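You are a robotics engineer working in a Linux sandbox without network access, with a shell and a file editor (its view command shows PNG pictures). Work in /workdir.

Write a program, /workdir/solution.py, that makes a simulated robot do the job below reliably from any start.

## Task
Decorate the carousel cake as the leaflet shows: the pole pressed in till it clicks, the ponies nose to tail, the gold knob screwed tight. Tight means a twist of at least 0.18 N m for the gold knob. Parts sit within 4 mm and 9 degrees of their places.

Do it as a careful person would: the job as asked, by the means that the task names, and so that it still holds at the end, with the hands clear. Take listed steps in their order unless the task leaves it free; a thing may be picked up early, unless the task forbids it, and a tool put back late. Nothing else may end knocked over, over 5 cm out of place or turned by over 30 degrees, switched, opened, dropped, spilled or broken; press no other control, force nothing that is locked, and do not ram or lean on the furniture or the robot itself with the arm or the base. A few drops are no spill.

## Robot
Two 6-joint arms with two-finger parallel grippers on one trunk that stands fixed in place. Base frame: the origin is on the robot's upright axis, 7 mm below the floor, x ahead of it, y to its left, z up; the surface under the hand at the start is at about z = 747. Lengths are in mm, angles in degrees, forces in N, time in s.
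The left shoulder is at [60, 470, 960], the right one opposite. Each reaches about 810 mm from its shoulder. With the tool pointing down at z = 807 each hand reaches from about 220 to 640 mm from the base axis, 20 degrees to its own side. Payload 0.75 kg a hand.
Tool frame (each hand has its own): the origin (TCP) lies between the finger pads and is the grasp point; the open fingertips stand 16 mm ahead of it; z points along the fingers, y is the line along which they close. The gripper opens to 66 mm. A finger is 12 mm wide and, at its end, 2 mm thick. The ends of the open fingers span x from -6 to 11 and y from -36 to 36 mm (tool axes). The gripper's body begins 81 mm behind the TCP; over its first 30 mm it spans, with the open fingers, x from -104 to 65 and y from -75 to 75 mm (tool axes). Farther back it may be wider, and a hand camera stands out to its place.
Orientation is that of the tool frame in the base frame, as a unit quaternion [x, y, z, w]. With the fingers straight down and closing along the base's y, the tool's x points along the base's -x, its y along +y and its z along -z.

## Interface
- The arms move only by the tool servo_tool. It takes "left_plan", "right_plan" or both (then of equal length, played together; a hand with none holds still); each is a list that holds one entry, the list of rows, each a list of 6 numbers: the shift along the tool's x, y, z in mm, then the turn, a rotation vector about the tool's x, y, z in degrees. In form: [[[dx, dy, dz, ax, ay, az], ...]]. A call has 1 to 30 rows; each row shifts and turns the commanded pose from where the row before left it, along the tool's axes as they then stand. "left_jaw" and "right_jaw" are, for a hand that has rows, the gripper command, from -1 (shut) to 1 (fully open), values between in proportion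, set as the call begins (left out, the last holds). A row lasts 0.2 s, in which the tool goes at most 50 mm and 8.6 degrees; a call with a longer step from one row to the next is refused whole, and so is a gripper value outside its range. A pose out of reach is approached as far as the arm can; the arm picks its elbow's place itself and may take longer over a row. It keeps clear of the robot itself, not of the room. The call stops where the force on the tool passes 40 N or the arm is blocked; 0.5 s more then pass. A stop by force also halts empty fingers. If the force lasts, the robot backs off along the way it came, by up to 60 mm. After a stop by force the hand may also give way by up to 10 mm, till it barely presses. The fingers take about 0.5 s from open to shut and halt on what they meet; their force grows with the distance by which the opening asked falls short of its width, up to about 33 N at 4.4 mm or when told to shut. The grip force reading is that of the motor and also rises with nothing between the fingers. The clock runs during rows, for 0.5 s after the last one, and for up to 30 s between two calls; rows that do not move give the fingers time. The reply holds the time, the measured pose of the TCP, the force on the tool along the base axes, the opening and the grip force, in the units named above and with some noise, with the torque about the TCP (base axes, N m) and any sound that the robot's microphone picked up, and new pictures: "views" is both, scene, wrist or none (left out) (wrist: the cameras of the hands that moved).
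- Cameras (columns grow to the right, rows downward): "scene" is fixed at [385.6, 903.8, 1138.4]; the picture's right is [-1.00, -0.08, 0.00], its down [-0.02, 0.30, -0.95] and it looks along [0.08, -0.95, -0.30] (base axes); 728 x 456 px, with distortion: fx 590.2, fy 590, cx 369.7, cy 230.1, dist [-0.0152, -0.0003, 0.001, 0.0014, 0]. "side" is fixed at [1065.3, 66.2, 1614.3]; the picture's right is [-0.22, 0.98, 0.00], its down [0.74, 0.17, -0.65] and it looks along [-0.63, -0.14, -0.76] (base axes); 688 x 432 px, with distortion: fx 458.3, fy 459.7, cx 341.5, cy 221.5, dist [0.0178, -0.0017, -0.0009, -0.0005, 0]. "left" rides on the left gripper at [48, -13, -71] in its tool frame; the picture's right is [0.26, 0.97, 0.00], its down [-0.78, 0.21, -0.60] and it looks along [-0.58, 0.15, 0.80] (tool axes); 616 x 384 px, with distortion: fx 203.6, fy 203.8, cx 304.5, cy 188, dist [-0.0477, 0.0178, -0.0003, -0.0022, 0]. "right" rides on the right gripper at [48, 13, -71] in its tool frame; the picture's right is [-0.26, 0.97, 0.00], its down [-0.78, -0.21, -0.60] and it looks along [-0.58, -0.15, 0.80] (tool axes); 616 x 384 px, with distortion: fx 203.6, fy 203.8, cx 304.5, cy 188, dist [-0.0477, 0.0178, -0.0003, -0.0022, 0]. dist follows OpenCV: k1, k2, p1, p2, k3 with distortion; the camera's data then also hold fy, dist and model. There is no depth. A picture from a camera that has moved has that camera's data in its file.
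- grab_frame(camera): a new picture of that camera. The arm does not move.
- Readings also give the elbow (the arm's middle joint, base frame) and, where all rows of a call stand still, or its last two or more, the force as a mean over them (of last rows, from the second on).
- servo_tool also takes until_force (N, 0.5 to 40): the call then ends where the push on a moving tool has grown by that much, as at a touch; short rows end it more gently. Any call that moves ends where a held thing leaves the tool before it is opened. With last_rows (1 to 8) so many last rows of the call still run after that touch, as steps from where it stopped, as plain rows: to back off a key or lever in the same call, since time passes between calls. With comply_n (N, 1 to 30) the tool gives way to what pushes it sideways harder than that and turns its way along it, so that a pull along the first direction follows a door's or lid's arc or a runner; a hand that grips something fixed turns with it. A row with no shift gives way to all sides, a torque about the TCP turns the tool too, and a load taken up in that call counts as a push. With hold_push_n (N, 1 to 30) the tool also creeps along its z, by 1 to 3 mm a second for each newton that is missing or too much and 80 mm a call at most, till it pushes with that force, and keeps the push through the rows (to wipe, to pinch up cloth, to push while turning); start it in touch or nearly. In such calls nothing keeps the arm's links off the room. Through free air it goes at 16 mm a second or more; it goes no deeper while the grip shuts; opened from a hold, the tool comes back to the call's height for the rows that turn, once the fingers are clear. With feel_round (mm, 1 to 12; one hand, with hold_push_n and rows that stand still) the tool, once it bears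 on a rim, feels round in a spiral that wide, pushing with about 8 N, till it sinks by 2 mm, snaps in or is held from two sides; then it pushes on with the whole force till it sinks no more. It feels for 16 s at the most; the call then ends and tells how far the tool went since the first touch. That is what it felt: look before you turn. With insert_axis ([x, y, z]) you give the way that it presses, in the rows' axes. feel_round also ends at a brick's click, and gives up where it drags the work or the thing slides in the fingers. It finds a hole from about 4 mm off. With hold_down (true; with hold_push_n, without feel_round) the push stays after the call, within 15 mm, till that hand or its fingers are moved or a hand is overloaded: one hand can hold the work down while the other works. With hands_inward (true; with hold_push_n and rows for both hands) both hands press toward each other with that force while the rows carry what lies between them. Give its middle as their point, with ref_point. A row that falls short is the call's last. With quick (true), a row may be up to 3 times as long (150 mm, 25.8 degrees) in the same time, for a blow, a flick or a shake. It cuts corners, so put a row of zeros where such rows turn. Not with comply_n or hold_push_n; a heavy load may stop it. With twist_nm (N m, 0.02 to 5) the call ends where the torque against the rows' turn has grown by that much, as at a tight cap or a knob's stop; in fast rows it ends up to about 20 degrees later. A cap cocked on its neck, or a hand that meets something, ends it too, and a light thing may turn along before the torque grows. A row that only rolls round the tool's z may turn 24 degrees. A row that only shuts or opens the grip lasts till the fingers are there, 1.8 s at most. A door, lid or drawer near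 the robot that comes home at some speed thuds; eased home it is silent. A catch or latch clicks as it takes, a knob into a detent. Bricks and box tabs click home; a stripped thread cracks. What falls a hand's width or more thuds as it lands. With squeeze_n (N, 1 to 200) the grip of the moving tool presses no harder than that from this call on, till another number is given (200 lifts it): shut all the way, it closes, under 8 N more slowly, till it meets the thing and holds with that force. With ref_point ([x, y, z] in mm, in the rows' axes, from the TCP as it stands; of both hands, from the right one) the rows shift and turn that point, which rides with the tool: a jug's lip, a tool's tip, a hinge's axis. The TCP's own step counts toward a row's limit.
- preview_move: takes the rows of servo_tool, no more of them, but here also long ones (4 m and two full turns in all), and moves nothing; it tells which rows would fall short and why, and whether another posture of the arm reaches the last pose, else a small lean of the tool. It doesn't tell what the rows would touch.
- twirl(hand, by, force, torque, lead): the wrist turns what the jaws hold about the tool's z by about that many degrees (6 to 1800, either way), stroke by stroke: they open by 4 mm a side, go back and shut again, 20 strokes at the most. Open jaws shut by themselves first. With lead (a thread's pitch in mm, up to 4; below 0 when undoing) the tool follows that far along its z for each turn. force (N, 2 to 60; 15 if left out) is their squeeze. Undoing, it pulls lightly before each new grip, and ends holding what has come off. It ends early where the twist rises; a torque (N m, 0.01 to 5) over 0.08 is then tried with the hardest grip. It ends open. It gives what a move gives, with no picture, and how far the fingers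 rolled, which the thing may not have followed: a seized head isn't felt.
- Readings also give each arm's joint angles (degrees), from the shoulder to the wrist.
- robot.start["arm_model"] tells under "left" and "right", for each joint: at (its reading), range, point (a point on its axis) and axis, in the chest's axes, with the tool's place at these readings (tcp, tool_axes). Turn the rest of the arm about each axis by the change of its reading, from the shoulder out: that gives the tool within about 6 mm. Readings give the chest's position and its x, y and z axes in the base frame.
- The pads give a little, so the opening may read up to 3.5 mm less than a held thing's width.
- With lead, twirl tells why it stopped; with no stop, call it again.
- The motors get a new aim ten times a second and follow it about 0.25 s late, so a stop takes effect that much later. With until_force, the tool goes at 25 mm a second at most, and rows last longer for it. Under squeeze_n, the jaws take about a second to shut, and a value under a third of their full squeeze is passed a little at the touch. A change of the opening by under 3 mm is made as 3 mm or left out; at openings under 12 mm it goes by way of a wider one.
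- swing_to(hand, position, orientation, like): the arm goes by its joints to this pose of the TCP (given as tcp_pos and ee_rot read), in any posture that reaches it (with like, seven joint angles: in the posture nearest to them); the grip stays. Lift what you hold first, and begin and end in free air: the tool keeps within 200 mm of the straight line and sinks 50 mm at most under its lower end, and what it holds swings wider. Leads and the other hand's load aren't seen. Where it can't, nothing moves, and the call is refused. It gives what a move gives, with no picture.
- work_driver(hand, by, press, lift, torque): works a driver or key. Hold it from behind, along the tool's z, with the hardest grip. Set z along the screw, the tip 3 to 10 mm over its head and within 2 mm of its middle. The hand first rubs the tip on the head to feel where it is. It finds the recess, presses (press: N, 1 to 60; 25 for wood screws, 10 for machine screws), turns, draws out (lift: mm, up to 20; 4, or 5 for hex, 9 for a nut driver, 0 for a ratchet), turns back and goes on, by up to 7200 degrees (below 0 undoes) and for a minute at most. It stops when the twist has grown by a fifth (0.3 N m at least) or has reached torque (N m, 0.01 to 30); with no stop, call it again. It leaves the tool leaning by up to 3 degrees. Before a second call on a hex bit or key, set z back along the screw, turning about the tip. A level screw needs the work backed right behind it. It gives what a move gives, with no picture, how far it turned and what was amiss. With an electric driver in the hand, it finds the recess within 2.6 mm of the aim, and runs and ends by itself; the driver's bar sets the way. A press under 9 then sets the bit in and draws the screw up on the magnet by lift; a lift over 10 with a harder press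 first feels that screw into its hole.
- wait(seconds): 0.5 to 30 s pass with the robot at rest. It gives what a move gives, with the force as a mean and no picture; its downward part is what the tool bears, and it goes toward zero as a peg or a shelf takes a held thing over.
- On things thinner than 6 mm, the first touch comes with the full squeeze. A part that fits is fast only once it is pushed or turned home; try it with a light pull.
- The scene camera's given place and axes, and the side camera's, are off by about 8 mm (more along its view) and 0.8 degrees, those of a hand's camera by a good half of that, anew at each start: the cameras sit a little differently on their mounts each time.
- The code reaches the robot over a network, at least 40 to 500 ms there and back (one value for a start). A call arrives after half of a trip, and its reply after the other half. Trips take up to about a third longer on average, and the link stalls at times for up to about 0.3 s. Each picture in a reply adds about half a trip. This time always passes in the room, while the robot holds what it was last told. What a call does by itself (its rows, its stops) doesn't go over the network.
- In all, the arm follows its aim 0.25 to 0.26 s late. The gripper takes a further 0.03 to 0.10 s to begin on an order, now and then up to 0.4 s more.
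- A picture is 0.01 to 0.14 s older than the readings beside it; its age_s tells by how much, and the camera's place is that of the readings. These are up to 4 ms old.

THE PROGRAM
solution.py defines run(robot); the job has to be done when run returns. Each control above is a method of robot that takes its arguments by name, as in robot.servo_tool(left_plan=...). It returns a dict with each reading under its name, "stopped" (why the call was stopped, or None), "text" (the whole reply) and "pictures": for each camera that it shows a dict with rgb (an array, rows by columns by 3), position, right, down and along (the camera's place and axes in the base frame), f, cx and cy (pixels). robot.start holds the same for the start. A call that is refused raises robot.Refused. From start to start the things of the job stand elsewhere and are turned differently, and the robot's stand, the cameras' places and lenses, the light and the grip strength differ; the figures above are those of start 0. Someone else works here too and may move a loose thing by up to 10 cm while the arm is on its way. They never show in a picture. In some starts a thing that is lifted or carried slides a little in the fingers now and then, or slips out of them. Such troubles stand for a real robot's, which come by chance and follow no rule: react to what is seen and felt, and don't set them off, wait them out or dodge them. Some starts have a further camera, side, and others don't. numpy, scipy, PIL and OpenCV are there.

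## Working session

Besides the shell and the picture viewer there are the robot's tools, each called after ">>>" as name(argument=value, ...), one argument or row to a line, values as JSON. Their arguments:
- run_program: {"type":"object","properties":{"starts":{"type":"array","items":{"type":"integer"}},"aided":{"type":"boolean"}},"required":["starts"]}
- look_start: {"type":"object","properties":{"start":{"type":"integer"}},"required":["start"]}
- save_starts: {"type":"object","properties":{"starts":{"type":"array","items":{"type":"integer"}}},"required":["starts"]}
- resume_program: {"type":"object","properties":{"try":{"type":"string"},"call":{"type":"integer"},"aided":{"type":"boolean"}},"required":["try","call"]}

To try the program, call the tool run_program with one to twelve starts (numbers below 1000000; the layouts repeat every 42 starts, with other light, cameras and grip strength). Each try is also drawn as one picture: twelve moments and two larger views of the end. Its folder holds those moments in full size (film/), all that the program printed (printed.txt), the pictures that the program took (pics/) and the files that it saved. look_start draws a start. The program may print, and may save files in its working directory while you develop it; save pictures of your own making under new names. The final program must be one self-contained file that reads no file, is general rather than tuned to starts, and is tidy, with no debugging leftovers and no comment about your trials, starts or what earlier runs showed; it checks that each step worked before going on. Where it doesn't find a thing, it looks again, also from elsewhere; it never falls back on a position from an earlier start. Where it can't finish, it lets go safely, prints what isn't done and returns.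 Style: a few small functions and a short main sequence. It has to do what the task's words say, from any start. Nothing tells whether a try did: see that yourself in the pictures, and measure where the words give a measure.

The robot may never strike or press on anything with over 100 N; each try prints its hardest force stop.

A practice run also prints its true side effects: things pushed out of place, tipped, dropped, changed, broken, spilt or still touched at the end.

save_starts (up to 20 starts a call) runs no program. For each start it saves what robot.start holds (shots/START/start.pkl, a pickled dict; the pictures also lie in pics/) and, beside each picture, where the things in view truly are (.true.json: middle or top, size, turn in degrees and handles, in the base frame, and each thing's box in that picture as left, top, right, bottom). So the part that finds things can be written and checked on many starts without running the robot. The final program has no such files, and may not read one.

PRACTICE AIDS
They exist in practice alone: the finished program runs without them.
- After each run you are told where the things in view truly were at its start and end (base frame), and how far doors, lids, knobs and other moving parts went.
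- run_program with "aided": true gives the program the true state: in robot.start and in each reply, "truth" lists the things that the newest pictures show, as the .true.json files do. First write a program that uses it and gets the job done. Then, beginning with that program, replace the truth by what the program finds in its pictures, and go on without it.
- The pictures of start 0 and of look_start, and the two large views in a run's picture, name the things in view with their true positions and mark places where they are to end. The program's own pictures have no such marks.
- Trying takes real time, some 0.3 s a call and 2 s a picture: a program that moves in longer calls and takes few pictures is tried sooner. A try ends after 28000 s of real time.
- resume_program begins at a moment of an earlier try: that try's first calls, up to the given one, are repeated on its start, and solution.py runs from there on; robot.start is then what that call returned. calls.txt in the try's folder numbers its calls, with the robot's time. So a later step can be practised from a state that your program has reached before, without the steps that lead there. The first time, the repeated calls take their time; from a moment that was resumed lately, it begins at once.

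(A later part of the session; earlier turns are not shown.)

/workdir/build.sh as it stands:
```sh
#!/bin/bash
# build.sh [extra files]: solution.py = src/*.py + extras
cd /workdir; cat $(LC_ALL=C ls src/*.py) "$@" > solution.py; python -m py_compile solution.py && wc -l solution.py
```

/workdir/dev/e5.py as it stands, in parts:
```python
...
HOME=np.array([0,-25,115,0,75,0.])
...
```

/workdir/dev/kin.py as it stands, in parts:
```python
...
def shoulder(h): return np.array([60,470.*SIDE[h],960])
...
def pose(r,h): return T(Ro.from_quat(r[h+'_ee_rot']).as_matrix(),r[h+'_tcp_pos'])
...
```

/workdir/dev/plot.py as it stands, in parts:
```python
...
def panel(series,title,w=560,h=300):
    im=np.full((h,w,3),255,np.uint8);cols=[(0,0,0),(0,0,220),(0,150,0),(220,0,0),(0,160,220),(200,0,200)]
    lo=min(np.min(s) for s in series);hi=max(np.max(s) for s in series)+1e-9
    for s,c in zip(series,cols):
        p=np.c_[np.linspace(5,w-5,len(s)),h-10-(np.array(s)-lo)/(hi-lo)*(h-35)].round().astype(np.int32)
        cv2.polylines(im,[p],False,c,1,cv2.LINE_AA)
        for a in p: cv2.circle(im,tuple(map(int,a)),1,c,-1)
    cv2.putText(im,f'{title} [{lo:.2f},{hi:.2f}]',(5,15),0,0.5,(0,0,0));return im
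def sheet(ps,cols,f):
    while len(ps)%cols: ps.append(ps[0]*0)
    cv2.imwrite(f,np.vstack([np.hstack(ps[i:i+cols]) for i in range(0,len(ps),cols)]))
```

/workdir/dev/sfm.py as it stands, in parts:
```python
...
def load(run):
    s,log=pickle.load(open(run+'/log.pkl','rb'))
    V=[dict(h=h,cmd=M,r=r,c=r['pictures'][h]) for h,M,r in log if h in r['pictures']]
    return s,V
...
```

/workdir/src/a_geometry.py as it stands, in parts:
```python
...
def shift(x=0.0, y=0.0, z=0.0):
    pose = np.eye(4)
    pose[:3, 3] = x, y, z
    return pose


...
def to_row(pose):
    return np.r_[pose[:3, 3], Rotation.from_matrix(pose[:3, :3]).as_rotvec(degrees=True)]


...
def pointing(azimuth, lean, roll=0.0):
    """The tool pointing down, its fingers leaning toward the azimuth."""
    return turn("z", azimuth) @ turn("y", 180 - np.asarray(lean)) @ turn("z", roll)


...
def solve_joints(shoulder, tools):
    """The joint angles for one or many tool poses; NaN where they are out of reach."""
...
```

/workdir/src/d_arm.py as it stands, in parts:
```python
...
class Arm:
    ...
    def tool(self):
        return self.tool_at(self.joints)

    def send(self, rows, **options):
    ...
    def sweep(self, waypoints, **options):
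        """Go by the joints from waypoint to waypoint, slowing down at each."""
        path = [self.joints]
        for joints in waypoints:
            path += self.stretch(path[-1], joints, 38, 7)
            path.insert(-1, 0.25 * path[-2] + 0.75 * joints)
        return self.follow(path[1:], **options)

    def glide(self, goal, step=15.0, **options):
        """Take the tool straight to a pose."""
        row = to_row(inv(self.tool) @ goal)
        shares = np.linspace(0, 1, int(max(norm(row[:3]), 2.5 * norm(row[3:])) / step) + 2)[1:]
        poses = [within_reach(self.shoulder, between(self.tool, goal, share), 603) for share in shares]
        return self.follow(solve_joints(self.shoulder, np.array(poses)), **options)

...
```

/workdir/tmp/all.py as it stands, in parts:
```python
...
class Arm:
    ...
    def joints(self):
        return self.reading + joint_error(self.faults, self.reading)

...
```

>>> run_program(
  starts=[0,1,2,3],
)

```text
start 0: the program crashed; ended at 104 s after 67 calls; force stops 0; side effects: none; picture: runs/010_start0/film.png
truly, at the start (base frame, mm): carousel ring cake middle [463.0, 13.0, 792.0], turned -93.0 degrees; carousel deck middle [539.0, 260.0, 756.0], turned -80.0 degrees; carousel barrel middle [664.0, -274.0, 783.0], turned -166.0 degrees; white sugar pony middle [557.0, -197.0, 792.0], turned -98.0 degrees; pink sugar pony middle [490.0, -266.0, 792.0], turned -98.0 degrees; white sugar pony middle [534.0, -351.0, 792.0], turned -98.0 degrees; pink sugar pony middle [545.0, -274.0, 792.0], turned -98.0 degrees; white sugar pony middle [479.0, -343.0, 792.0], turned -98.0 degrees; pink sugar pony middle [502.0, -189.0, 792.0], turned -98.0 degrees; striped canopy middle [344.0, 285.0, 765.0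], turned -89.0 degrees; blue flag middle [564.0, 381.0, 779.0], turned -89.0 degrees; pink meringue middle [281.0, 134.0, 762.0], turned 30.0 degrees; yellow meringue middle [293.0, -310.0, 762.0], turned 137.0 degrees; pink meringue middle [275.0, -403.0, 762.0], turned -35.0 degrees; yellow meringue middle [417.0, -240.0, 762.0], turned -134.0 degrees; pink meringue middle [381.0, -177.0, 762.0], turned -171.0 degrees
truly, at the end (base frame, mm): carousel ring cake middle [463.0, 13.0, 792.0], turned -93.0 degrees; carousel deck middle [539.0, 260.0, 756.0], turned -80.0 degrees; carousel barrel middle [664.0, -274.0, 783.0], turned -166.0 degrees; white sugar pony middle [557.0, -197.0, 792.0], turned -98.0 degrees; pink sugar pony middle [490.0, -266.0, 792.0], turned -98.0 degrees; white sugar pony middle [534.0, -351.0, 792.0], turned -98.0 degrees; pink sugar pony middle [545.0, -274.0, 792.0], turned -98.0 degrees; white sugar pony middle [479.0, -343.0, 792.0], turned -98.0 degrees; pink sugar pony middle [502.0, -189.0, 792.0], turned -98.0 degrees; striped canopy middle [344.0, 285.0, 765.0], turned -89.0 degrees; blue flag middle [564.0, 381.0, 779.0], turned -89.0 degrees; pink meringue middle [281.0, 134.0, 762.0], turned 30.0 degrees; yellow meringue middle [293.0, -310.0, 762.0], turned 137.0 degrees; pink meringue middle [275.0, -403.0, 762.0], turned -35.0 degrees; yellow meringue middle [417.0, -240.0, 762.0], turned -134.0 degrees; pink meringue middle [381.0, -177.0, 762.0], turned -171.0 degrees
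12.5, -13.3, 2.7] 
   (-1, 4, -46) [1.41 1.29 2.5 ] [ 0.24  0.08 -0.64 -0.24  0.55  0.33] [-0.36 -0.23  1.98  0.58 -1.69 -0.68] [14.6, -16.8, 3.0] 
   (1, 1, -46) [ 3.41 -0.91 -0.2 ] [ 0.19  1.16 -2.1  -0.11  1.02  0.61] [-0.01  0.13 -0.75 -0.18  0.5  -0.11] [-12.0, 13.9, -4.7] 
   (1, 1, -46) [0.51 2.29 0.3 ] [ 0.22 -0.57  0.99 -0.1  -0.53  0.2 ] [-0.02  1.73 -3.09 -0.01  1.55  0.41] [-13.7, 15.3, -4.2] 
   (1, 1, -46) [-1.19  2.29 -0.6 ] [ 0.08 -0.6   1.14 -0.05 -0.29  0.16] [ 0.14  0.03 -0.15 -0.06 -0.24  0.04] [8.5, -10.1, 3.0] 
   (1, 1, -46) [-0.79 -0.01  4.7 ] [-0.2  -0.44  0.03  0.46  0.12 -0.47] [ 0.27 -0.17  1.12 -0.51 -0.41  0.63] [14.9, -17.6, 2.6] 
   (0, 0, 0) [-2.79 -3.41 -3.  ] [-0.37  0.09  0.37 -0.08 -0.29 -0.16] [  0.03   3.3  -16.39   0.08  12.39   2.13] [-13.5, 15.0, -7.1] 
  r = _umath_linalg.det(a, signature=signature)
Traceback (most recent call last):
  File "solution.py", line 587, in run
    arm.sweep([q]);print(arm.name,q)
    ~~~~~~~~~^^^^^
  File "solution.py", line 490, in sweep
    path += self.stretch(path[-1], joints, 38, 7)
            ~~~~~~~~~~~~^^^^^^^^^^^^^^^^^^^^^^^^^
  File "solution.py", line 482, in stretch
    rows = np.array([to_row(inv(a) @ b) for a, b in zip(poses, poses[1:])])
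                     ~~~~~~^^^^^^^^^^^^
  File "solution.py", line 65, in to_row
    return np.r_[pose[:3, 3], Rotation.from_matrix(pose[:3, :3]).as_rotvec(degrees=True)]
                              ~~~~~~~~~~~~~~~~~~~~^^^^^^^^^^^^^^
  File "scipy/spatial/transform/_rotation.pyx", line 1159, in scipy.spatial.transform._rotation.Rotation.from_matrix
numpy.linalg.LinAlgError: SVD did not converge

start 1: the program crashed; ended at 99 s after 67 calls; force stops 0; side effects: none; picture: runs/010_start1/film.png
truly, at the start (base frame, mm): carousel ring cake middle [436.0, 29.0, 775.0], turned -91.0 degrees; carousel deck middle [511.0, 268.0, 739.0], turned 174.0 degrees; carousel barrel middle [288.0, -202.0, 766.0], turned -145.0 degrees; white sugar pony middle [538.0, -168.0, 775.0], turned -82.0 degrees; pink sugar pony middle [494.0, -254.0, 775.0], turned -82.0 degrees; white sugar pony middle [560.0, -323.0, 775.0], turned -82.0 degrees; pink sugar pony middle [549.0, -246.0, 775.0], turned -82.0 degrees; white sugar pony middle [505.0, -331.0, 775.0], turned -82.0 degrees; pink sugar pony middle [482.0, -176.0, 775.0], turned -82.0 degrees; striped canopy middle [330.0, 290.0, 748.0], turned -89.0 degrees; blue flag middle [480.0, 436.0, 762.0], turned -89.0 degrees; pink meringue middle [297.0, -148.0, 745.0], turned -89.0 degrees; yellow meringue middle [347.0, -198.0, 745.0], turned 53.0 degrees; pink meringue middle [384.0, -399.0, 745.0], turned -98.0 degrees; yellow meringue middle [423.0, -203.0, 745.0], turned 35.0 degrees; pink meringue middle [291.0, -279.0, 745.0], turned -118.0 degrees
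truly, at the end (base frame, mm): carousel ring cake middle [436.0, 29.0, 775.0], turned -91.0 degrees; carousel deck middle [511.0, 268.0, 739.0], turned 174.0 degrees; carousel barrel middle [288.0, -202.0, 766.0], turned -145.0 degrees; white sugar pony middle [538.0, -168.0, 775.0], turned -82.0 degrees; pink sugar pony middle [494.0, -254.0, 775.0], turned -82.0 degrees; white sugar pony middle [560.0, -323.0, 775.0], turned -82.0 degrees; pink sugar pony middle [549.0, -246.0, 775.0], turned -82.0 degrees; white sugar pony middle [505.0, -331.0, 775.0], turned -82.0 degrees; pink sugar pony middle [482.0, -176.0, 775.0], turned -82.0 degrees; striped canopy middle [330.0, 290.0, 748.0], turned -89.0 degrees; blue flag middle [480.0, 436.0, 762.0], turned -89.0 degrees; pink meringue middle [297.0, -148.0, 745.0], turned -89.0 degrees; yellow meringue middle [347.0, -198.0, 745.0], turned 53.0 degrees; pink meringue middle [384.0, -399.0, 745.0], turned -98.0 degrees; yellow meringue middle [423.0, -203.0, 745.0], turned 35.0 degrees; pink meringue middle [291.0, -279.0, 745.0], turned -118.0 degrees
 3.6, 0.1] 
   (-1, 4, -46) [ 0.81  0.19 -1.  ] [ 0.02  0.06  0.12  0.16 -0.22 -0.22] [ 0.04  0.33  0.46 -0.22 -0.38  0.18] [-9.5, 10.9, -3.6] 
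   (1, 1, -46) [ 0.21 -0.91 -1.  ] [-0.02  0.16 -0.1  -0.06 -0.14  0.15] [-0.01  1.11 -1.98  0.17  0.89 -0.2 ] [-11.7, 14.1, -3.3] 
   (1, 1, -46) [-1.49  0.79 -0.8 ] [-0.07 -0.39  0.82  0.05 -0.24  0.14] [ 0.05  0.55 -0.92 -0.11  0.1   0.01] [-12.6, 15.0, -3.8] 
   (1, 1, -46) [-1.39  1.59  2.2 ] [-0.02 -0.3   0.05  0.03  0.58  0.24] [-0.05 -0.09  0.77  0.03 -0.82 -0.1 ] [14.6, -16.6, 3.2] 
   (1, 1, -46) [-0.49  0.59 -0.1 ] [ 0.01 -0.15  0.25 -0.04  0.    0.06] [-0.03 -0.15 -0.2   0.07  0.58  0.18] [12.2, -13.6, 2.4] 
   (0, 0, 0) [-0.39 -0.91 -2.7 ] [-0.11  0.15  0.21  0.07 -0.16  0.01] [ -0.03   3.53 -16.    -0.58  12.14   2.49] [-11.6, 15.5, -6.5] 
  r = _umath_linalg.det(a, signature=signature)
Traceback (most recent call last):
  File "solution.py", line 587, in run
    arm.sweep([q]);print(arm.name,q)
    ~~~~~~~~~^^^^^
  File "solution.py", line 490, in sweep
    path += self.stretch(path[-1], joints, 38, 7)
            ~~~~~~~~~~~~^^^^^^^^^^^^^^^^^^^^^^^^^
  File "solution.py", line 482, in stretch
    rows = np.array([to_row(inv(a) @ b) for a, b in zip(poses, poses[1:])])
                     ~~~~~~^^^^^^^^^^^^
  File "solution.py", line 65, in to_row
    return np.r_[pose[:3, 3], Rotation.from_matrix(pose[:3, :3]).as_rotvec(degrees=True)]
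                              ~~~~~~~~~~~~~~~~~~~~^^^^^^^^^^^^^^
  File "scipy/spatial/transform/_rotation.pyx", line 1159, in scipy.spatial.transform._rotation.Rotation.from_matrix
numpy.linalg.LinAlgError: SVD did not converge

start 2: the program crashed; ended at 109 s after 67 calls; force stops 0; side effects: none; picture: runs/010_start2/film.png
truly, at the start (base frame, mm): carousel ring cake middle [473.0, -195.0, 793.0], turned -96.0 degrees; carousel deck middle [583.0, 57.0, 756.0], turned -83.0 degrees; carousel barrel middle [594.0, -609.0, 784.0], turned -31.0 degrees; white sugar pony middle [520.0, -404.0, 793.0], turned -92.0 degrees; pink sugar pony middle [461.0, -480.0, 793.0], turned -92.0 degrees; white sugar pony middle [514.0, -560.0, 793.0], turned -92.0 degrees; pink sugar pony middle [517.0, -482.0, 793.0], turned -92.0 degrees; white sugar pony middle [459.0, -558.0, 793.0], turned -92.0 degrees; pink sugar pony middle [464.0, -402.0, 793.0], turned -92.0 degrees; striped canopy middle [380.0, 114.0, 766.0], turned -81.0 degrees; blue flag middle [579.0, 192.0, 779.0], turned -113.0 degrees; pink meringue middle [294.0, -380.0, 762.0], turned -116.0 degrees; yellow meringue middle [288.0, -90.0, 762.0], turned 157.0 degrees; pink meringue middle [436.0, -684.0, 762.0], turned -103.0 degrees; yellow meringue middle [346.0, -402.0, 762.0], turned 100.0 degrees; pink meringue middle [490.0, -687.0, 762.0], turned 95.0 degrees
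truly, at the end (base frame, mm): carousel ring cake middle [473.0, -195.0, 793.0], turned -96.0 degrees; carousel deck middle [583.0, 57.0, 756.0], turned -83.0 degrees; carousel barrel middle [594.0, -609.0, 784.0], turned -31.0 degrees; white sugar pony middle [520.0, -404.0, 793.0], turned -92.0 degrees; pink sugar pony middle [461.0, -480.0, 793.0], turned -92.0 degrees; white sugar pony middle [514.0, -560.0, 793.0], turned -92.0 degrees; pink sugar pony middle [517.0, -482.0, 793.0], turned -92.0 degrees; white sugar pony middle [459.0, -558.0, 793.0], turned -92.0 degrees; pink sugar pony middle [464.0, -402.0, 793.0], turned -92.0 degrees; striped canopy middle [380.0, 114.0, 766.0], turned -81.0 degrees; blue flag middle [579.0, 192.0, 779.0], turned -113.0 degrees; pink meringue middle [294.0, -380.0, 762.0], turned -116.0 degrees; yellow meringue middle [288.0, -90.0, 762.0], turned 157.0 degrees; pink meringue middle [436.0, -684.0, 762.0], turned -103.0 degrees; yellow meringue middle [346.0, -402.0, 762.0], turned 100.0 degrees; pink meringue middle [490.0, -687.0, 762.0], turned 95.0 degrees
 -16.9, 3.8] 
   (-1, 4, -46) [ 0.61  1.19 -1.3 ] [ 0.21  0.06  0.06 -0.31  0.07  0.07] [-0.26 -0.07  0.58  0.4  -0.52 -0.06] [15.3, -16.5, 3.0] 
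   (1, 1, -46) [ 2.71  0.09 -2.4 ] [ 0.17  0.82 -1.07  0.05  0.47  0.29] [-0.01  0.45 -1.06 -0.41  0.57 -0.06] [-14.7, 15.6, -5.4] 
   (1, 1, -46) [1.21 1.89 0.7 ] [ 0.14  0.   -0.15  0.17  0.29  0.11] [ 0.03  0.82 -0.92 -0.12  0.17  0.19] [-14.9, 15.6, -4.3] 
   (1, 1, -46) [-0.39 -0.21  0.7 ] [-0.07 -0.16  0.19  0.09 -0.13 -0.27] [ 0.21  0.16 -0.34  0.08  0.43  0.38] [-14.0, 15.1, -5.4] 
   (1, 1, -46) [-0.99  0.39  2.2 ] [-0.02 -0.39  0.3  -0.07 -0.   -0.3 ] [-0.04  0.23 -0.11  0.17 -0.13  0.03] [15.1, -16.9, 2.5] 
   (0, 0, 0) [-0.19 -2.11 -3.1 ] [-0.17  0.07  0.52  0.11 -0.66  0.13] [  0.     3.37 -16.26  -0.65  12.63   2.02] [-13.3, 16.4, -6.8] 
  r = _umath_linalg.det(a, signature=signature)
Traceback (most recent call last):
  File "solution.py", line 587, in run
    arm.sweep([q]);print(arm.name,q)
    ~~~~~~~~~^^^^^
  File "solution.py", line 490, in sweep
    path += self.stretch(path[-1], joints, 38, 7)
            ~~~~~~~~~~~~^^^^^^^^^^^^^^^^^^^^^^^^^
  File "solution.py", line 482, in stretch
    rows = np.array([to_row(inv(a) @ b) for a, b in zip(poses, poses[1:])])
                     ~~~~~~^^^^^^^^^^^^
  File "solution.py", line 65, in to_row
    return np.r_[pose[:3, 3], Rotation.from_matrix(pose[:3, :3]).as_rotvec(degrees=True)]
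                              ~~~~~~~~~~~~~~~~~~~~^^^^^^^^^^^^^^
  File "scipy/spatial/transform/_rotation.pyx", line 1159, in scipy.spatial.transform._rotation.Rotation.from_matrix
numpy.linalg.LinAlgError: SVD did not converge

start 3: the program crashed; ended at 96 s after 67 calls; force stops 0; side effects: none; picture: runs/010_start3/film.png
truly, at the start (base frame, mm): carousel ring cake middle [458.0, 52.0, 792.0], turned -87.0 degrees; carousel deck middle [520.0, 306.0, 756.0], turned -73.0 degrees; carousel barrel middle [697.0, -395.0, 783.0], turned -84.0 degrees; white sugar pony middle [582.0, -147.0, 792.0], turned -94.0 degrees; pink sugar pony middle [521.0, -221.0, 792.0], turned -94.0 degrees; white sugar pony middle [571.0, -302.0, 792.0], turned -94.0 degrees; pink sugar pony middle [576.0, -224.0, 792.0], turned -94.0 degrees; white sugar pony middle [516.0, -299.0, 792.0], turned -94.0 degrees; pink sugar pony middle [526.0, -143.0, 792.0], turned -94.0 degrees; striped canopy middle [325.0, 296.0, 765.0], turned -86.0 degrees; blue flag middle [402.0, 449.0, 779.0], turned -68.0 degrees; pink meringue middle [443.0, -385.0, 762.0], turned 180.0 degrees; yellow meringue middle [441.0, -169.0, 762.0], turned -134.0 degrees; pink meringue middle [283.0, -387.0, 762.0], turned 44.0 degrees; yellow meringue middle [258.0, -30.0, 762.0], turned 52.0 degrees; pink meringue middle [414.0, -284.0, 762.0], turned 89.0 degrees
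truly, at the end (base frame, mm): carousel ring cake middle [458.0, 52.0, 792.0], turned -87.0 degrees; carousel deck middle [520.0, 306.0, 756.0], turned -73.0 degrees; carousel barrel middle [697.0, -395.0, 783.0], turned -84.0 degrees; white sugar pony middle [582.0, -147.0, 792.0], turned -94.0 degrees; pink sugar pony middle [521.0, -221.0, 792.0], turned -94.0 degrees; white sugar pony middle [571.0, -302.0, 792.0], turned -94.0 degrees; pink sugar pony middle [576.0, -224.0, 792.0], turned -94.0 degrees; white sugar pony middle [516.0, -299.0, 792.0], turned -94.0 degrees; pink sugar pony middle [526.0, -143.0, 792.0], turned -94.0 degrees; striped canopy middle [325.0, 296.0, 765.0], turned -86.0 degrees; blue flag middle [402.0, 449.0, 779.0], turned -68.0 degrees; pink meringue middle [443.0, -385.0, 762.0], turned 180.0 degrees; yellow meringue middle [441.0, -169.0, 762.0], turned -134.0 degrees; pink meringue middle [283.0, -387.0, 762.0], turned 44.0 degrees; yellow meringue middle [258.0, -30.0, 762.0], turned 52.0 degrees; pink meringue middle [414.0, -284.0, 762.0], turned 89.0 degrees
 ] [15.0, -15.2, 3.0] 
   (-1, 4, -46) [ 2.31 -0.91 -1.  ] [ 0.19  0.51 -0.71 -0.28 -0.02  0.07] [-0.36 -0.26  0.49  0.4   0.06 -0.32] [-9.0, 10.9, -3.2] 
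   (1, 1, -46) [ 1.31  0.79 -3.2 ] [ 0.13  0.07  0.49  0.07 -0.51  0.31] [ 0.01  1.66 -3.4  -0.39  1.47 -0.07] [-13.2, 14.3, -4.7] 
   (1, 1, -46) [0.11 1.39 0.2 ] [ 0.13 -0.43  0.76 -0.1  -0.43  0.25] [-0.    0.5  -0.28  0.17 -0.08  0.06] [-6.4, 8.9, -0.1] 
   (1, 1, -46) [0.21 1.59 3.7 ] [ 0.15 -0.36 -0.04 -0.13  0.29  0.31] [-0.01 -0.07  0.8   0.03 -0.72 -0.06] [12.0, -15.4, 2.4] 
   (1, 1, -46) [0.81 0.69 2.3 ] [ 0.14 -0.2  -0.02 -0.13 -0.04  0.25] [ 0.01 -0.16 -0.02 -0.    0.33  0.06] [10.6, -14.1, 0.0] 
   (0, 0, 0) [ 0.21 -2.31 -4.9 ] [-0.12  1.06 -1.12 -0.04  0.45 -0.02] [  0.11   2.56 -14.94  -0.56  11.49   2.71] [-13.0, 13.5, -5.6] 
  r = _umath_linalg.det(a, signature=signature)
Traceback (most recent call last):
  File "solution.py", line 587, in run
    arm.sweep([q]);print(arm.name,q)
    ~~~~~~~~~^^^^^
  File "solution.py", line 490, in sweep
    path += self.stretch(path[-1], joints, 38, 7)
            ~~~~~~~~~~~~^^^^^^^^^^^^^^^^^^^^^^^^^
  File "solution.py", line 482, in stretch
    rows = np.array([to_row(inv(a) @ b) for a, b in zip(poses, poses[1:])])
                     ~~~~~~^^^^^^^^^^^^
  File "solution.py", line 65, in to_row
    return np.r_[pose[:3, 3], Rotation.from_matrix(pose[:3, :3]).as_rotvec(degrees=True)]
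                              ~~~~~~~~~~~~~~~~~~~~^^^^^^^^^^^^^^
  File "scipy/spatial/transform/_rotation.pyx", line 1159, in scipy.spatial.transform._rotation.Rotation.from_matrix
numpy.linalg.LinAlgError: SVD did not converge
```

```bash
cd /workdir; ls runs
```

```text
003_start2
004_start2
005_start2
006_start0
007_start0
008_start0
009_start0
010_start0
010_start1
010_start2
010_start3
```

```bash
cd /workdir && head -50 runs/010_start0/printed.txt; sed -n 17,50p runs/010_start3/printed.txt
```

```text
left [-0.11 -0.51  0.24  0.12 -0.12 -0.27] [-0.84  0.33  3.51] [ 0.24 -0.63  0.19]
left [ 0.38  0.46 -0.61 -0.18  0.36  1.1 ] [ 3.13  0.05 -0.11] [-0.23  0.25 -0.49]
left [-0.05 -0.46  0.23 -0.04 -0.42 -0.16] [-0.02 -0.65  3.05] [-0.08  0.35 -0.35]
left [-0.24 -1.29  0.57  0.76  0.04 -0.64] [-2.09  1.93  8.94] [-0.01 -0.23  0.06]
left [-0.47  0.01  0.11  0.82 -0.11  0.16] [-0.16 -1.23 -0.48] [-0.44 -0.17  0.08]
left [-0.79  0.22 -0.26  0.37  0.12 -0.58] [ 0.84 -4.32 -0.71] [-0.24  0.12 -0.19]
left [ 0.2   1.06 -0.57 -0.52  0.37  0.03] [ 1.55 -1.72 -1.78] [-0.25 -0.28  0.58]
left [ 1.04  1.12 -0.8  -1.45 -0.44  1.87] [ 4.68 -2.56  1.06] [ 0.02 -0.14 -0.26]
right [ 0.04 -0.61 -0.62  0.71  0.08  0.16] [-1.28  2.8   7.52] [ 0.08 -0.    0.08]
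right [-0.12  0.13 -0.11  0.38  0.07 -0.51] [ 0.09  0.4  -0.24] [ 0.01 -0.6  -0.16]
right [-0.08 -0.54 -0.17  0.03  0.28 -0.12] [-0.47 -0.77  5.18] [0.07 0.07 0.02]
right [ 0.22 -0.77  0.51 -1.12 -0.05  0.62] [-1.35 -2.67  4.22] [ 0.05  0.27 -0.22]
right [ 0.17 -0.54  0.52  0.08 -0.66 -0.39] [-0.05  1.68  1.9 ] [ 0.05  0.12 -0.2 ]
right [ 0.41 -0.02 -0.35 -0.72  0.42  0.47] [-0.32  1.11  1.03] [0.02 0.49 0.17]
right [ 0.18  0.64 -0.14  0.31  0.07  0.3 ] [ 1.01  1.74 -1.86] [-0.21 -0.04  0.26]
right [ 0.84  1.26 -0.67 -0.47 -0.04  0.99] [ 3.93  0.55 -0.88] [-0.03 -0.05  0.28]
survey 39.85906410217285 66.9
left [-48.3   13.19  79.05   7.54  81.14 -49.03]
   (0, 0, -25) [-0.9  0.6 -2.6] [ 0.07 -0.22  0.8  -0.21 -0.69 -0.1 ] [ 0.07  0.3   2.91 -0.26 -4.1  -0.4 ] [1.0, -1.5, 4.3] 
   (0, 0, -25) [1.1 0.3 2.9] [ 0.05 -0.18 -0.25  0.19  0.11  0.05] [ 0.02 -0.03  1.05 -0.4  -0.8  -0.15] [6.5, -8.8, 3.2] 
   (0, 0, -25) [0.2 0.1 1.3] [ 0.03  0.08 -0.38 -0.01  0.44  0.08] [ 0.02 -0.26  0.12  0.2  -0.33 -0.03] [4.2, -5.6, -1.2] 
   (0, 0, -25) [ 1.2 -0.4  1.2] [ 0.    0.08 -0.32  0.18  0.08 -0.01] [ 0.03  0.   -0.06 -0.2   0.36  0.09] [-5.3, 5.5, -1.1] 
   (2, 2, -30) [-0.1  1.7 -0.8] [ 0.22 -0.15  0.34 -0.19 -0.08  0.23] [ 0.16  0.32  0.17  0.36 -0.8   0.01] [1.2, -1.2, 4.3] 
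   (2, 2, -33) [ 0.3 -0.2  2.6] [ 0.11 -0.19 -0.23 -0.25  0.13  0.2 ] [ 0.1   0.12  1.03  0.08 -0.75 -0.04] [2.5, -4.5, 3.5] 
   (2, 2, -36) [-1.1 -1.6  0.3] [-0.37 -0.09  0.11  0.31 -0.22 -0.22] [ 0.48 -0.01  0.11 -0.54 -0.19  0.35] [7.2, -8.8, 1.9] 
   (-1, 4, -40) [-2.8 -2.2  0.6] [-0.52 -0.13  0.09  0.15  0.01 -0.32] [ 0.03 -0.5   1.57  0.22 -1.22 -0.17] [9.2, -7.8, 1.7] 
   (-1, 4, -43) [0.4 0.7 0.5] [ 0.13 -0.01 -0.09 -0.08  0.17 -0.18] [-0.65 -0.02  0.62  0.25 -0.69 -0.22] [7.8, -9.7, 1.3] 
   (-1, 4, -46) [ 0.8  0.4 -0.3] [ 0.14  0.11 -0.11 -0.08  0.07 -0.18] [-0.01 -0.01  0.45  0.02 -0.43 -0.08] [0.8, -1.3, 4.0] 
   (1, 1, -46) [ 1.2 -0.8  1.9] [ 0.03 -0.12 -0.15  0.04 -0.23  0.02] [ 0.04  0.91 -0.93 -0.12  0.6  -0.23] [-5.5, 5.7, -1.6] 
   (1, 1, -46) [-0.5  0.6  0.4] [-0.03 -0.01 -0.07  0.07  0.32  0.09] [ 0.06 -0.11 -0.08 -0.03 -0.54 -0.07] [1.6, -2.6, -2.7] 
   (1, 1, -46) [-0.2 -0.3 -0.6] [-0.04  0.13 -0.08 -0.01  0.09  0.19] [ 0.01 -0.14  0.01  0.08  0.22 -0.1 ] [-1.5, 2.9, -4.6] 
   (1, 1, -46) [-1.   0.   0.1] [-0.06 -0.11  0.12 -0.09  0.03  0.31] [ 0.01  0.23 -0.2   0.08  0.06 -0.12] [-4.7, 5.0, -0.9] 
   (0, 0, 0) [-0.9 -1.1  1.5] [-0.15  0.06 -0.38 -0.09  0.38  0.25] [-0.1  -1.17 -6.9  -0.24  8.02  1.02] [-0.6, 0.6, -4.4] 
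left [-48.76  45.96  27.51  11.79  84.41 -27.61]
   (0, 0, -25) [-0.59  3.79 12.8 ] [ 0.15 -2.09  1.68  0.17 -0.69 -0.63] [ 0.01 -2.52 11.87 -0.03 -8.61 -1.31] [15.7, -18.5, 5.2] 
   (0, 0, -25) [0.41 0.59 0.2 ] [ 0.12  0.36 -0.79 -0.2   0.7   0.07] [ 0.03 -2.45  2.48  0.38 -1.39 -0.69] [14.3, -17.4, 4.3] 
   (0, 0, -25) [ 0.71 -0.01  2.2 ] [-0.05  0.2  -0.73  0.29  0.43  0.  ] [ 0.16  0.16 -0.07 -0.49  0.27  0.07] [9.2, -11.4, 4.5] 
   (0, 0, -25) [ 0.81 -1.81  0.5 ] [-0.02  0.25 -0.47 -0.11 -0.17  0.18] [-0.03 -0.05 -0.25  0.4   0.6  -0.18] [-9.8, 10.7, -5.5] 
   (2, 2, -30) [ 1.11  0.29 -5.5 ] [ 0.08 -0.05  1.15  0.11 -1.04  0.15] [ 0.2  -0.08  0.03 -0.26 -0.45  0.05] [12.9, -14.6, 4.5] 
   (2, 2, -33) [-0.79 -1.61  3.2 ] [-0.08  0.29 -1.15 -0.28  0.78 -0.06] [ 0.16 -0.49  3.16  0.42 -2.5   0.06] [14.9, -16.9, 3.7] 
   (2, 2, -36) [-0.69 -1.81  1.7 ] [-0.05  0.19 -0.68 -0.39  0.33  0.01] [-0.03 -0.04  0.36  0.15 -0.22 -0.22] [-5.2, 7.1, -2.3] 
   (-1, 4, -40) [-0.29 -0.81  0.2 ] [-0.15 -0.04  0.11  0.28 -0.19 -0.25] [ 0.01 -1.15  2.49 -0.51 -1.31 -0.25] [15.1, -16.9, 3.5] 
   (-1, 4, -43) [-0.39 -0.31 -2.4 ] [-0.12 -0.09  0.65  0.29 -0.54 -0.2 ] [-0.03 -0.03  0.17  0.03 -0.28 -0.19] [12.5, -13.3, 2.7] 
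   (-1, 4, -46) [1.41 1.29 2.5 ] [ 0.24  0.08 -0.64 -0.24  0.55  0.33] [-0.36 -0.23  1.98  0.58 -1.69 -0.68] [14.6, -16.8, 3.0] 
   (1, 1, -46) [ 3.41 -0.91 -0.2 ] [ 0.19  1.16 -2.1  -0.11  1.02  0.61] [-0.01  0.13 -0.75 -0.18  0.5  -0.11] [-12.0, 13.9, -4.7] 
   (1, 1, -46) [0.51 2.29 0.3 ] [ 0.22 -0.57  0.99 -0.1  -0.53  0.2 ] [-0.02  1.73 -3.09 -0.01  1.55  0.41] [-13.7, 15.3, -4.2] 
   (1, 1, -46) [-1.19  2.29 -0.6 ] [ 0.08 -0.6   1.14 -0.05 -0.29  0.16] [ 0.14  0.03 -0.15 -0.06 -0.24  0.04] [8.5, -10.1, 3.0] 
   (1, 1, -46) [-0.79 -0.01  4.7 ] [-0.2  -0.44  0.03  0.46  0.12 -0.47] [ 0.27 -0.17  1.12 -0.51 -0.41  0.63] [14.9, -17.6, 2.6] 
   (0, 0, 0) [-2.79 -3.41 -3.  ] [-0.37  0.09  0.37 -0.08 -0.29 -0.16] [  0.03   3.3  -16.39   0.08  12.39   2.13] [-13.5, 15.0, -7.1] 
numpy/linalg/_linalg.py:2431: RuntimeWarning: invalid value encountered in det
survey 38.60175800323486 62.7
left [-48.3   13.19  79.05   7.54  81.14 -49.03]
   (0, 0, -25) [-1.1  0.  -1.1] [ 0.06 -0.42  0.81 -0.36 -0.84  0.04] [-0.38  0.65  3.28 -0.   -4.01 -1.05] [1.4, 0.6, 4.2] 
   (0, 0, -25) [0.2 0.9 4.1] [ 0.08 -0.54  0.02  0.03  0.01  0.11] [-0.02  0.12  0.79 -0.39 -0.85 -0.07] [7.9, -9.1, 1.9] 
   (0, 0, -25) [ 0.6 -0.2 -0.5] [ 0.05  0.21 -0.21 -0.02  0.13  0.29] [ 0.04 -0.74  0.23  0.05 -0.13 -0.18] [7.3, -9.0, 1.2] 
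   (0, 0, -25) [ 0.9 -0.2 -0.4] [ 0.04  0.2  -0.2   0.07  0.06  0.26] [ 0.01  0.01 -0.01 -0.09  0.07  0.03] [-6.3, 6.7, -3.4] 
   (2, 2, -30) [ 1.8  2.1 -0.2] [ 0.39 -0.12  0.21 -0.09 -0.23  0.16] [ 0.02  0.41  0.41  0.15 -0.68  0.36] [0.8, -0.6, 3.9] 
   (2, 2, -33) [-1.2 -0.3  0.5] [-0.19 -0.19  0.19  0.12 -0.07 -0.1 ] [ 0.58  0.15  0.48 -0.19 -0.7   0.19] [0.6, 0.1, 4.1] 
   (2, 2, -36) [-1.2 -1.3  0.8] [-0.25 -0.11  0.01  0.05 -0.05 -0.25] [ 0.06  0.01  0.63  0.09 -0.56  0.08] [6.8, -8.2, 2.5] 
   (-1, 4, -40) [-0.6 -0.1  1.4] [-0.03  0.03 -0.34 -0.11  0.53  0.17] [-0.34 -0.68  1.91  0.21 -1.56 -0.68] [8.8, -8.0, 1.2] 
   (-1, 4, -43) [ 0.7 -1.1  1.4] [-0.    0.03 -0.3  -0.06  0.01  0.03] [-0.03  0.1   0.39 -0.03 -0.01  0.06] [0.4, 0.0, 2.6] 
   (-1, 4, -46) [ 0.3 -1.1  1.3] [-0.01 -0.07 -0.13 -0.13 -0.13 -0.09] [ 0.01  0.21  0.27  0.09 -0.39  0.04] [0.4, 0.1, 3.8] 
   (1, 1, -46) [ 1.2 -1.5  3.7] [-0.07 -0.04 -0.62  0.12  0.25 -0.04] [-0.01  0.64 -0.49 -0.25 -0.08 -0.08] [-6.3, 8.2, -2.7] 
   (1, 1, -46) [-0.5  0.3 -0.1] [-0.03 -0.21  0.34  0.04 -0.3  -0.07] [-0.04  0.18 -0.97  0.09  0.55  0.03] [-6.5, 8.1, -2.8] 
   (1, 1, -46) [-1.4  1.5 -0.8] [-0.   -0.16  0.36 -0.01  0.11 -0.01] [-0.03 -0.05 -0.02  0.04 -0.41 -0.06] [8.8, -8.8, -0.3] 
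   (1, 1, -46) [ 0.4 -0.4  0.6] [-0.04  0.14 -0.32  0.09  0.27 -0.15] [ 0.04 -0.3   0.68 -0.1  -0.15  0.14] [8.9, -9.6, 0.9] 
   (0, 0, 0) [ 2.2 -0.2  1.1] [ 0.28  0.05 -0.27 -0.19 -0.2   0.76] [-0.51 -0.92 -7.45  0.04  8.83  0.05] [0.4, -0.8, -4.4] 
left [-48.76  45.96  27.51  11.79  84.41 -27.61]
   (0, 0, -25) [-2.09  3.29  6.  ] [-0.01 -1.71  2.12  0.26 -0.72 -0.9 ] [ 0.05 -1.59  9.5  -0.06 -7.64 -0.87] [16.7, -19.2, 4.3] 
   (0, 0, -25) [ 0.51 -1.01 -0.9 ] [ 0.02  0.79 -1.37 -0.2   0.85  0.12] [-0.04 -2.5   3.49  0.46 -1.57 -1.02] [13.5, -14.0, 3.6] 
   (0, 0, -25) [ 1.41 -1.11 -4.6 ] [ 0.08  0.89 -0.84 -0.17  0.28  0.39] [-0.06 -0.1  -0.53 -0.02  0.58 -0.27] [-11.3, 13.2, -4.6] 
   (0, 0, -25) [ 0.31 -0.51 -2.  ] [-0.01  0.08  0.24  0.01 -0.33  0.23] [ 0.09  0.81 -1.08 -0.18  0.61  0.17] [-12.7, 15.5, -5.1] 
   (2, 2, -30) [2.21 2.39 3.4 ] [ 0.33 -0.35  0.07 -0.08 -0.09  0.19] [-0.04  0.06  1.82  0.04 -1.55  0.06] [15.1, -18.9, 3.7] 
   (2, 2, -33) [-0.29  0.29 -0.2 ] [-0.05 -0.23  0.5   0.19 -0.29 -0.31] [ 0.38 -0.27  0.44 -0.23 -0.49  0.35] [14.6, -18.0, 4.4] 
   (2, 2, -36) [-0.79  0.19 -1.  ] [-0.08 -0.25  0.65  0.13 -0.33 -0.35] [ 0.02 -0.12  0.68  0.09 -0.63 -0.11] [15.6, -16.7, 4.3] 
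   (-1, 4, -40) [-1.29 -0.21  1.1 ] [-0.15  0.01 -0.27  0.14  0.48 -0.27] [-0.02 -1.64  4.2   0.15 -2.65 -0.59] [15.4, -16.6, 3.2] 
   (-1, 4, -43) [-0.59 -1.51  1.8 ] [-0.17  0.32 -0.92  0.08  0.65 -0.11] [ 0.02 -0.38  1.36  0.1  -0.79 -0.3 ] [15.0, -15.2, 3.0] 
   (-1, 4, -46) [ 2.31 -0.91 -1.  ] [ 0.19  0.51 -0.71 -0.28 -0.02  0.07] [-0.36 -0.26  0.49  0.4   0.06 -0.32] [-9.0, 10.9, -3.2] 
   (1, 1, -46) [ 1.31  0.79 -3.2 ] [ 0.13  0.07  0.49  0.07 -0.51  0.31] [ 0.01  1.66 -3.4  -0.39  1.47 -0.07] [-13.2, 14.3, -4.7] 
   (1, 1, -46) [0.11 1.39 0.2 ] [ 0.13 -0.43  0.76 -0.1  -0.43  0.25] [-0.    0.5  -0.28  0.17 -0.08  0.06] [-6.4, 8.9, -0.1] 
   (1, 1, -46) [0.21 1.59 3.7 ] [ 0.15 -0.36 -0.04 -0.13  0.29  0.31] [-0.01 -0.07  0.8   0.03 -0.72 -0.06] [12.0, -15.4, 2.4] 
   (1, 1, -46) [0.81 0.69 2.3 ] [ 0.14 -0.2  -0.02 -0.13 -0.04  0.25] [ 0.01 -0.16 -0.02 -0.    0.33  0.06] [10.6, -14.1, 0.0] 
   (0, 0, 0) [ 0.21 -2.31 -4.9 ] [-0.12  1.06 -1.12 -0.04  0.45 -0.02] [  0.11   2.56 -14.94  -0.56  11.49   2.71] [-13.0, 13.5, -5.6] 
numpy/linalg/_linalg.py:2431: RuntimeWarning: invalid value encountered in det
```

```bash
cd /workdir && cat > dev/t2.py <<'E'
import sys;sys.path.insert(0,'.')
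from dev.lib import *
import dev.kin as kin
s,log=pickle.load(open('runs/008_start0/log.pkl','rb'))
ps=[]
for tag,h in (('j','left'),('j','right'),('c','left'),('c','right')):
    sh=kin.shoulder(h);L=[l for l in log if l[0]==tag]
    q=np.array([solve_joints(sh,kin.pose(l[2],h)) for l in L]);c=np.array([solve_joints(sh,l[1][h]) for l in L]);qq=np.degrees([kin.joints(l[2],h) for l in L])
    for j in range(5): ps.append(panel([c[:,j]-c[0,j],q[:,j]-c[0,j],qq[:,j]-c[0,j]],f'{tag} {h} q{j+1}',400,300))
sheet(ps,5,'tmp/a.png')
E
python dev/t2.py; sed -n '/^def run/,$p' runs/007_start0/solution.py
```

```text
def run(robot):
    s=robot.start; h='left'
    cur={h:pose(s,h) for h in SIDE}
    log=[]
    def go(M,tag,z=0,**kw):
        r=robot.servo_tool(**{h+'_plan':[rows_between(cur[h],M,30,7)+[[0]*6]*z]},**kw)
        cur[h]=M; log.append((tag,M,r)); return r
    M=T(tool(-45,35),(463,13,930)); go(M,'start')
    for i in range(4): log.append(('wait',M,robot.wait(seconds=0.5*2**i)))
    for i in range(3): go(M,'zero')
    q=ik(h,M)
    for k in [1,2,3,4,5,6,8,10,9,8,7,6,5,4,3,2,0,-2,-4,-3,-2,-1,0,1,2,3,4,5,6]:
        go(fk(h,q+rad(0.2*k)*np.array([1,-1,1,1,1,1])),'step')
    for k in list(range(1,12))+list(range(10,-6,-1)):
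        go(T(None,(0,0,-k))@M,'z')
    for k in range(3):
        go(T(None,(-50,50,50))@M,'far');go(M,'back',z=2*k);log.append(('wait',M,robot.wait(seconds=1)))
    print(robot.preview_move(left_plan=[[[0,0,10,0,0,0]]])['text'])
    pickle.dump((s,log),open('log.pkl','wb'))
```

View /workdir/tmp/a.png

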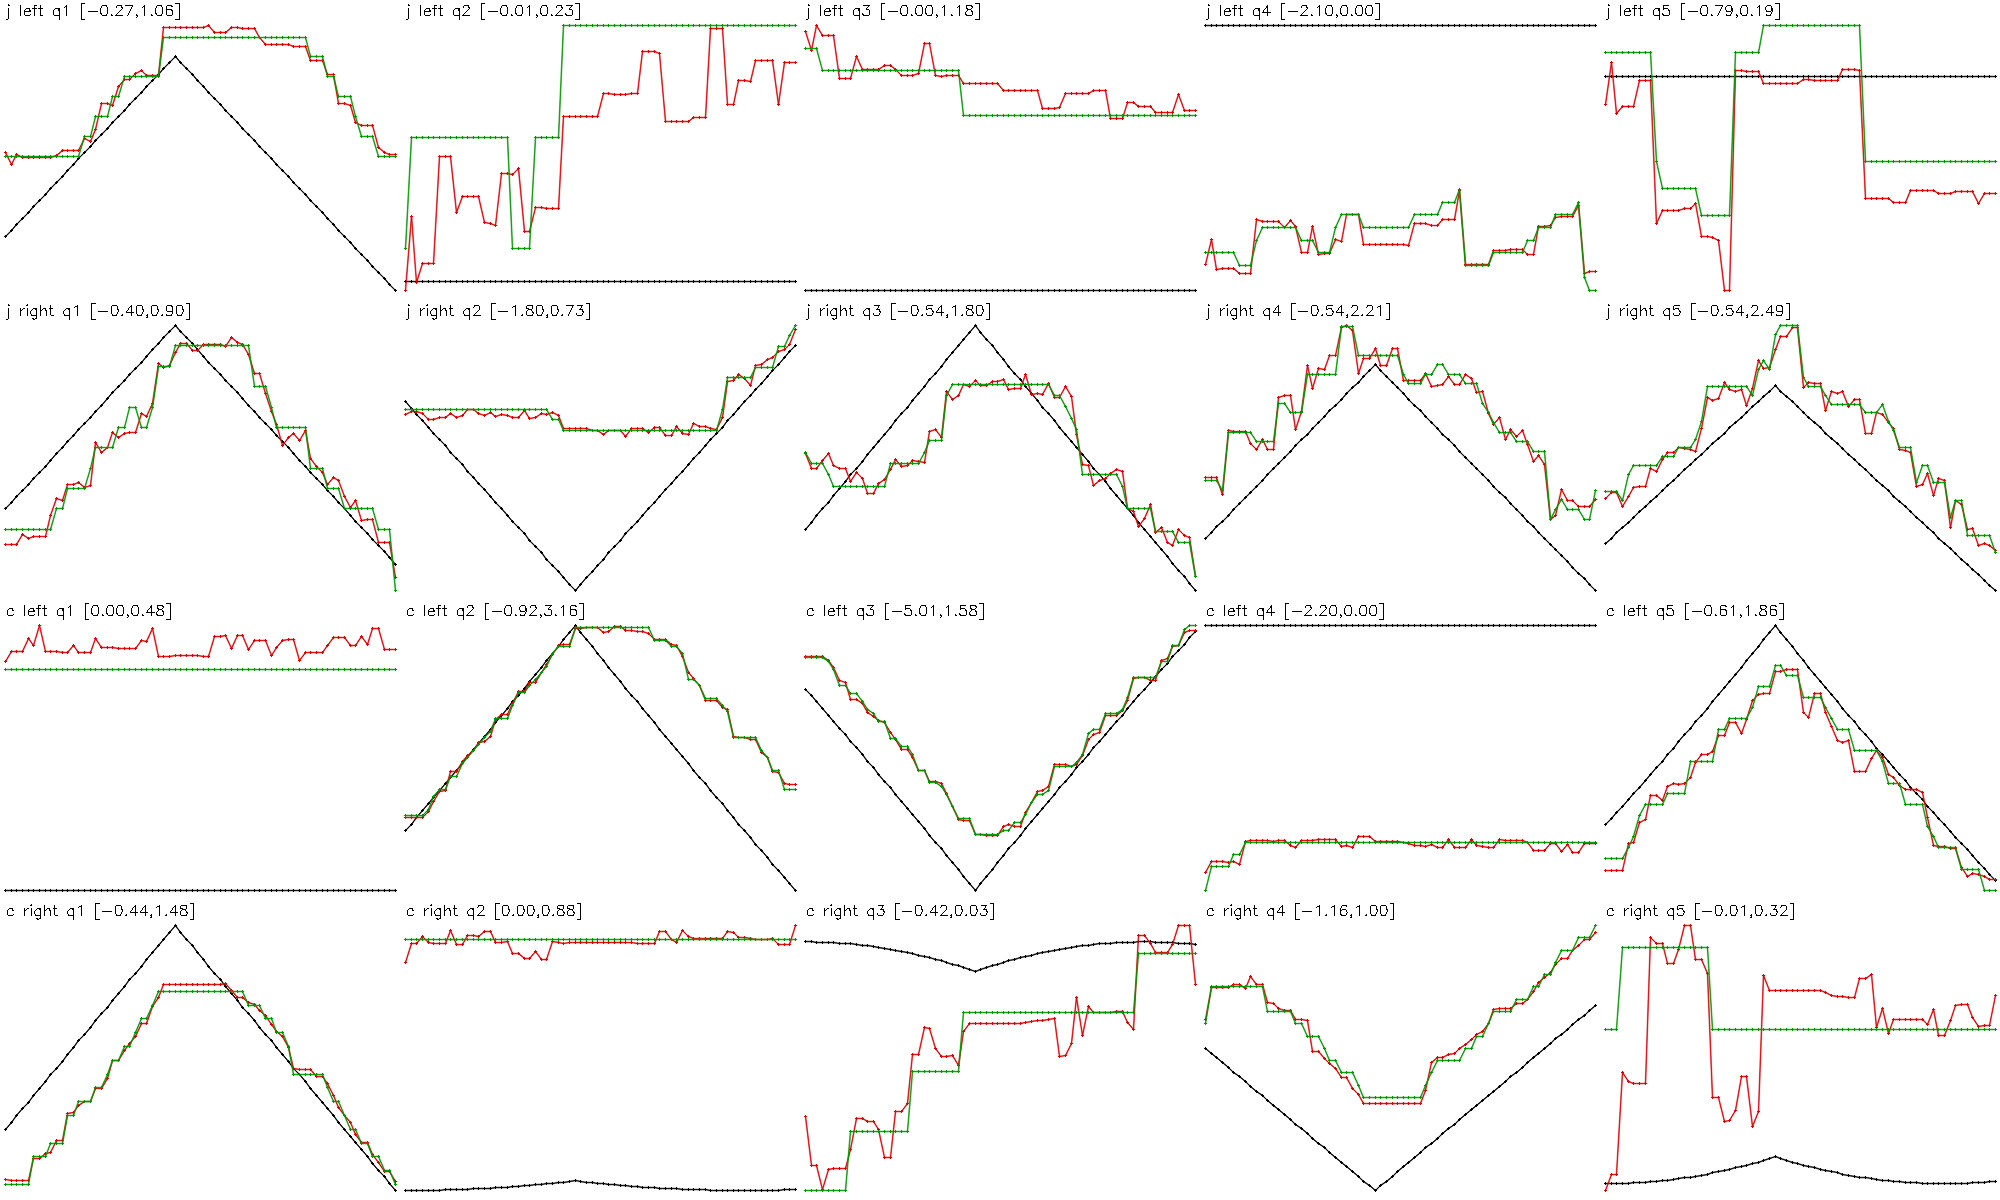

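```bash
cd /workdir && sed -i 's/^JOINT_PLAY = .*/JOINT_PLAY = np.array([0.15, 0.6, 0.25, 0.03, 0.03, 0.03])/; s/^LEAST_STEP = .*/LEAST_STEP = 0.09/' src/d_arm.py && python - <<'E'
s=open('dev/e5.py').read()
s=s[:s.index('    log=[]')]+'''
    rng=np.random.default_rng(1);res={}
    for arm in arms:
      for r,z,az,lean in [(450,1020,0,10),(590,1020,-20,25),(670,1020,-30,45)]:
        M=shift(60+r*cos(35),arm.side*(470-r*sin(35)),z)@pointing(arm.side*az,lean);q=solve_joints(arm.shoulder,M)
        for var in 'ABC':
            arm.sweep([q+[rng.choice([-3,3]),-4,0,0,0,0],q])
            G=shift(*rng.normal(size=2)*2,-20)@M;arm.glide(G);E=[]
            for i in range(8):
                e=(G-arm.tool)[:3,3];E.append(norm(e[:2]))
                if E[-1]<.6: break
                if var=='A':
                    T=arm.tool;d=np.r_[e[:2],-(e[:2]@T[:2,2])/T[2,2]]*.8@T[:3,:3]
                    arm.send([np.r_[d,np.degrees([-d[1]/HAND,d[0]/HAND,0])]])
                elif var=='B': arm.glide(shift(*e[:2]*.7)@arm.tool)
                else: arm.send([np.r_[e*[1,1,0]@arm.tool[:3,:3],0,0,0]])
            z0=e[2];arm.glide(shift(0,0,-7)@arm.tool);e=(G-arm.tool)[:3,3]
            print(arm.name,lean,var,np.array(E),'z %.1f'%z0,e,'rot %.1f'%norm(to_row(inv(G)@arm.tool)[3:]));res.setdefault(var,[]).append([i,E[0],abs(z0),norm(e[:2]),norm(to_row(inv(G)@arm.tool)[3:])])
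      arm.sweep([HOME])
    for k,v in res.items(): print(k,np.mean(v,0),np.max(v,0))
    print('end',time.time()-t0,arm.reply['t'])
'''
open('dev/e5.py','w').write(s)
E
./build.sh dev/e5.py
```

```text
603 solution.py
```

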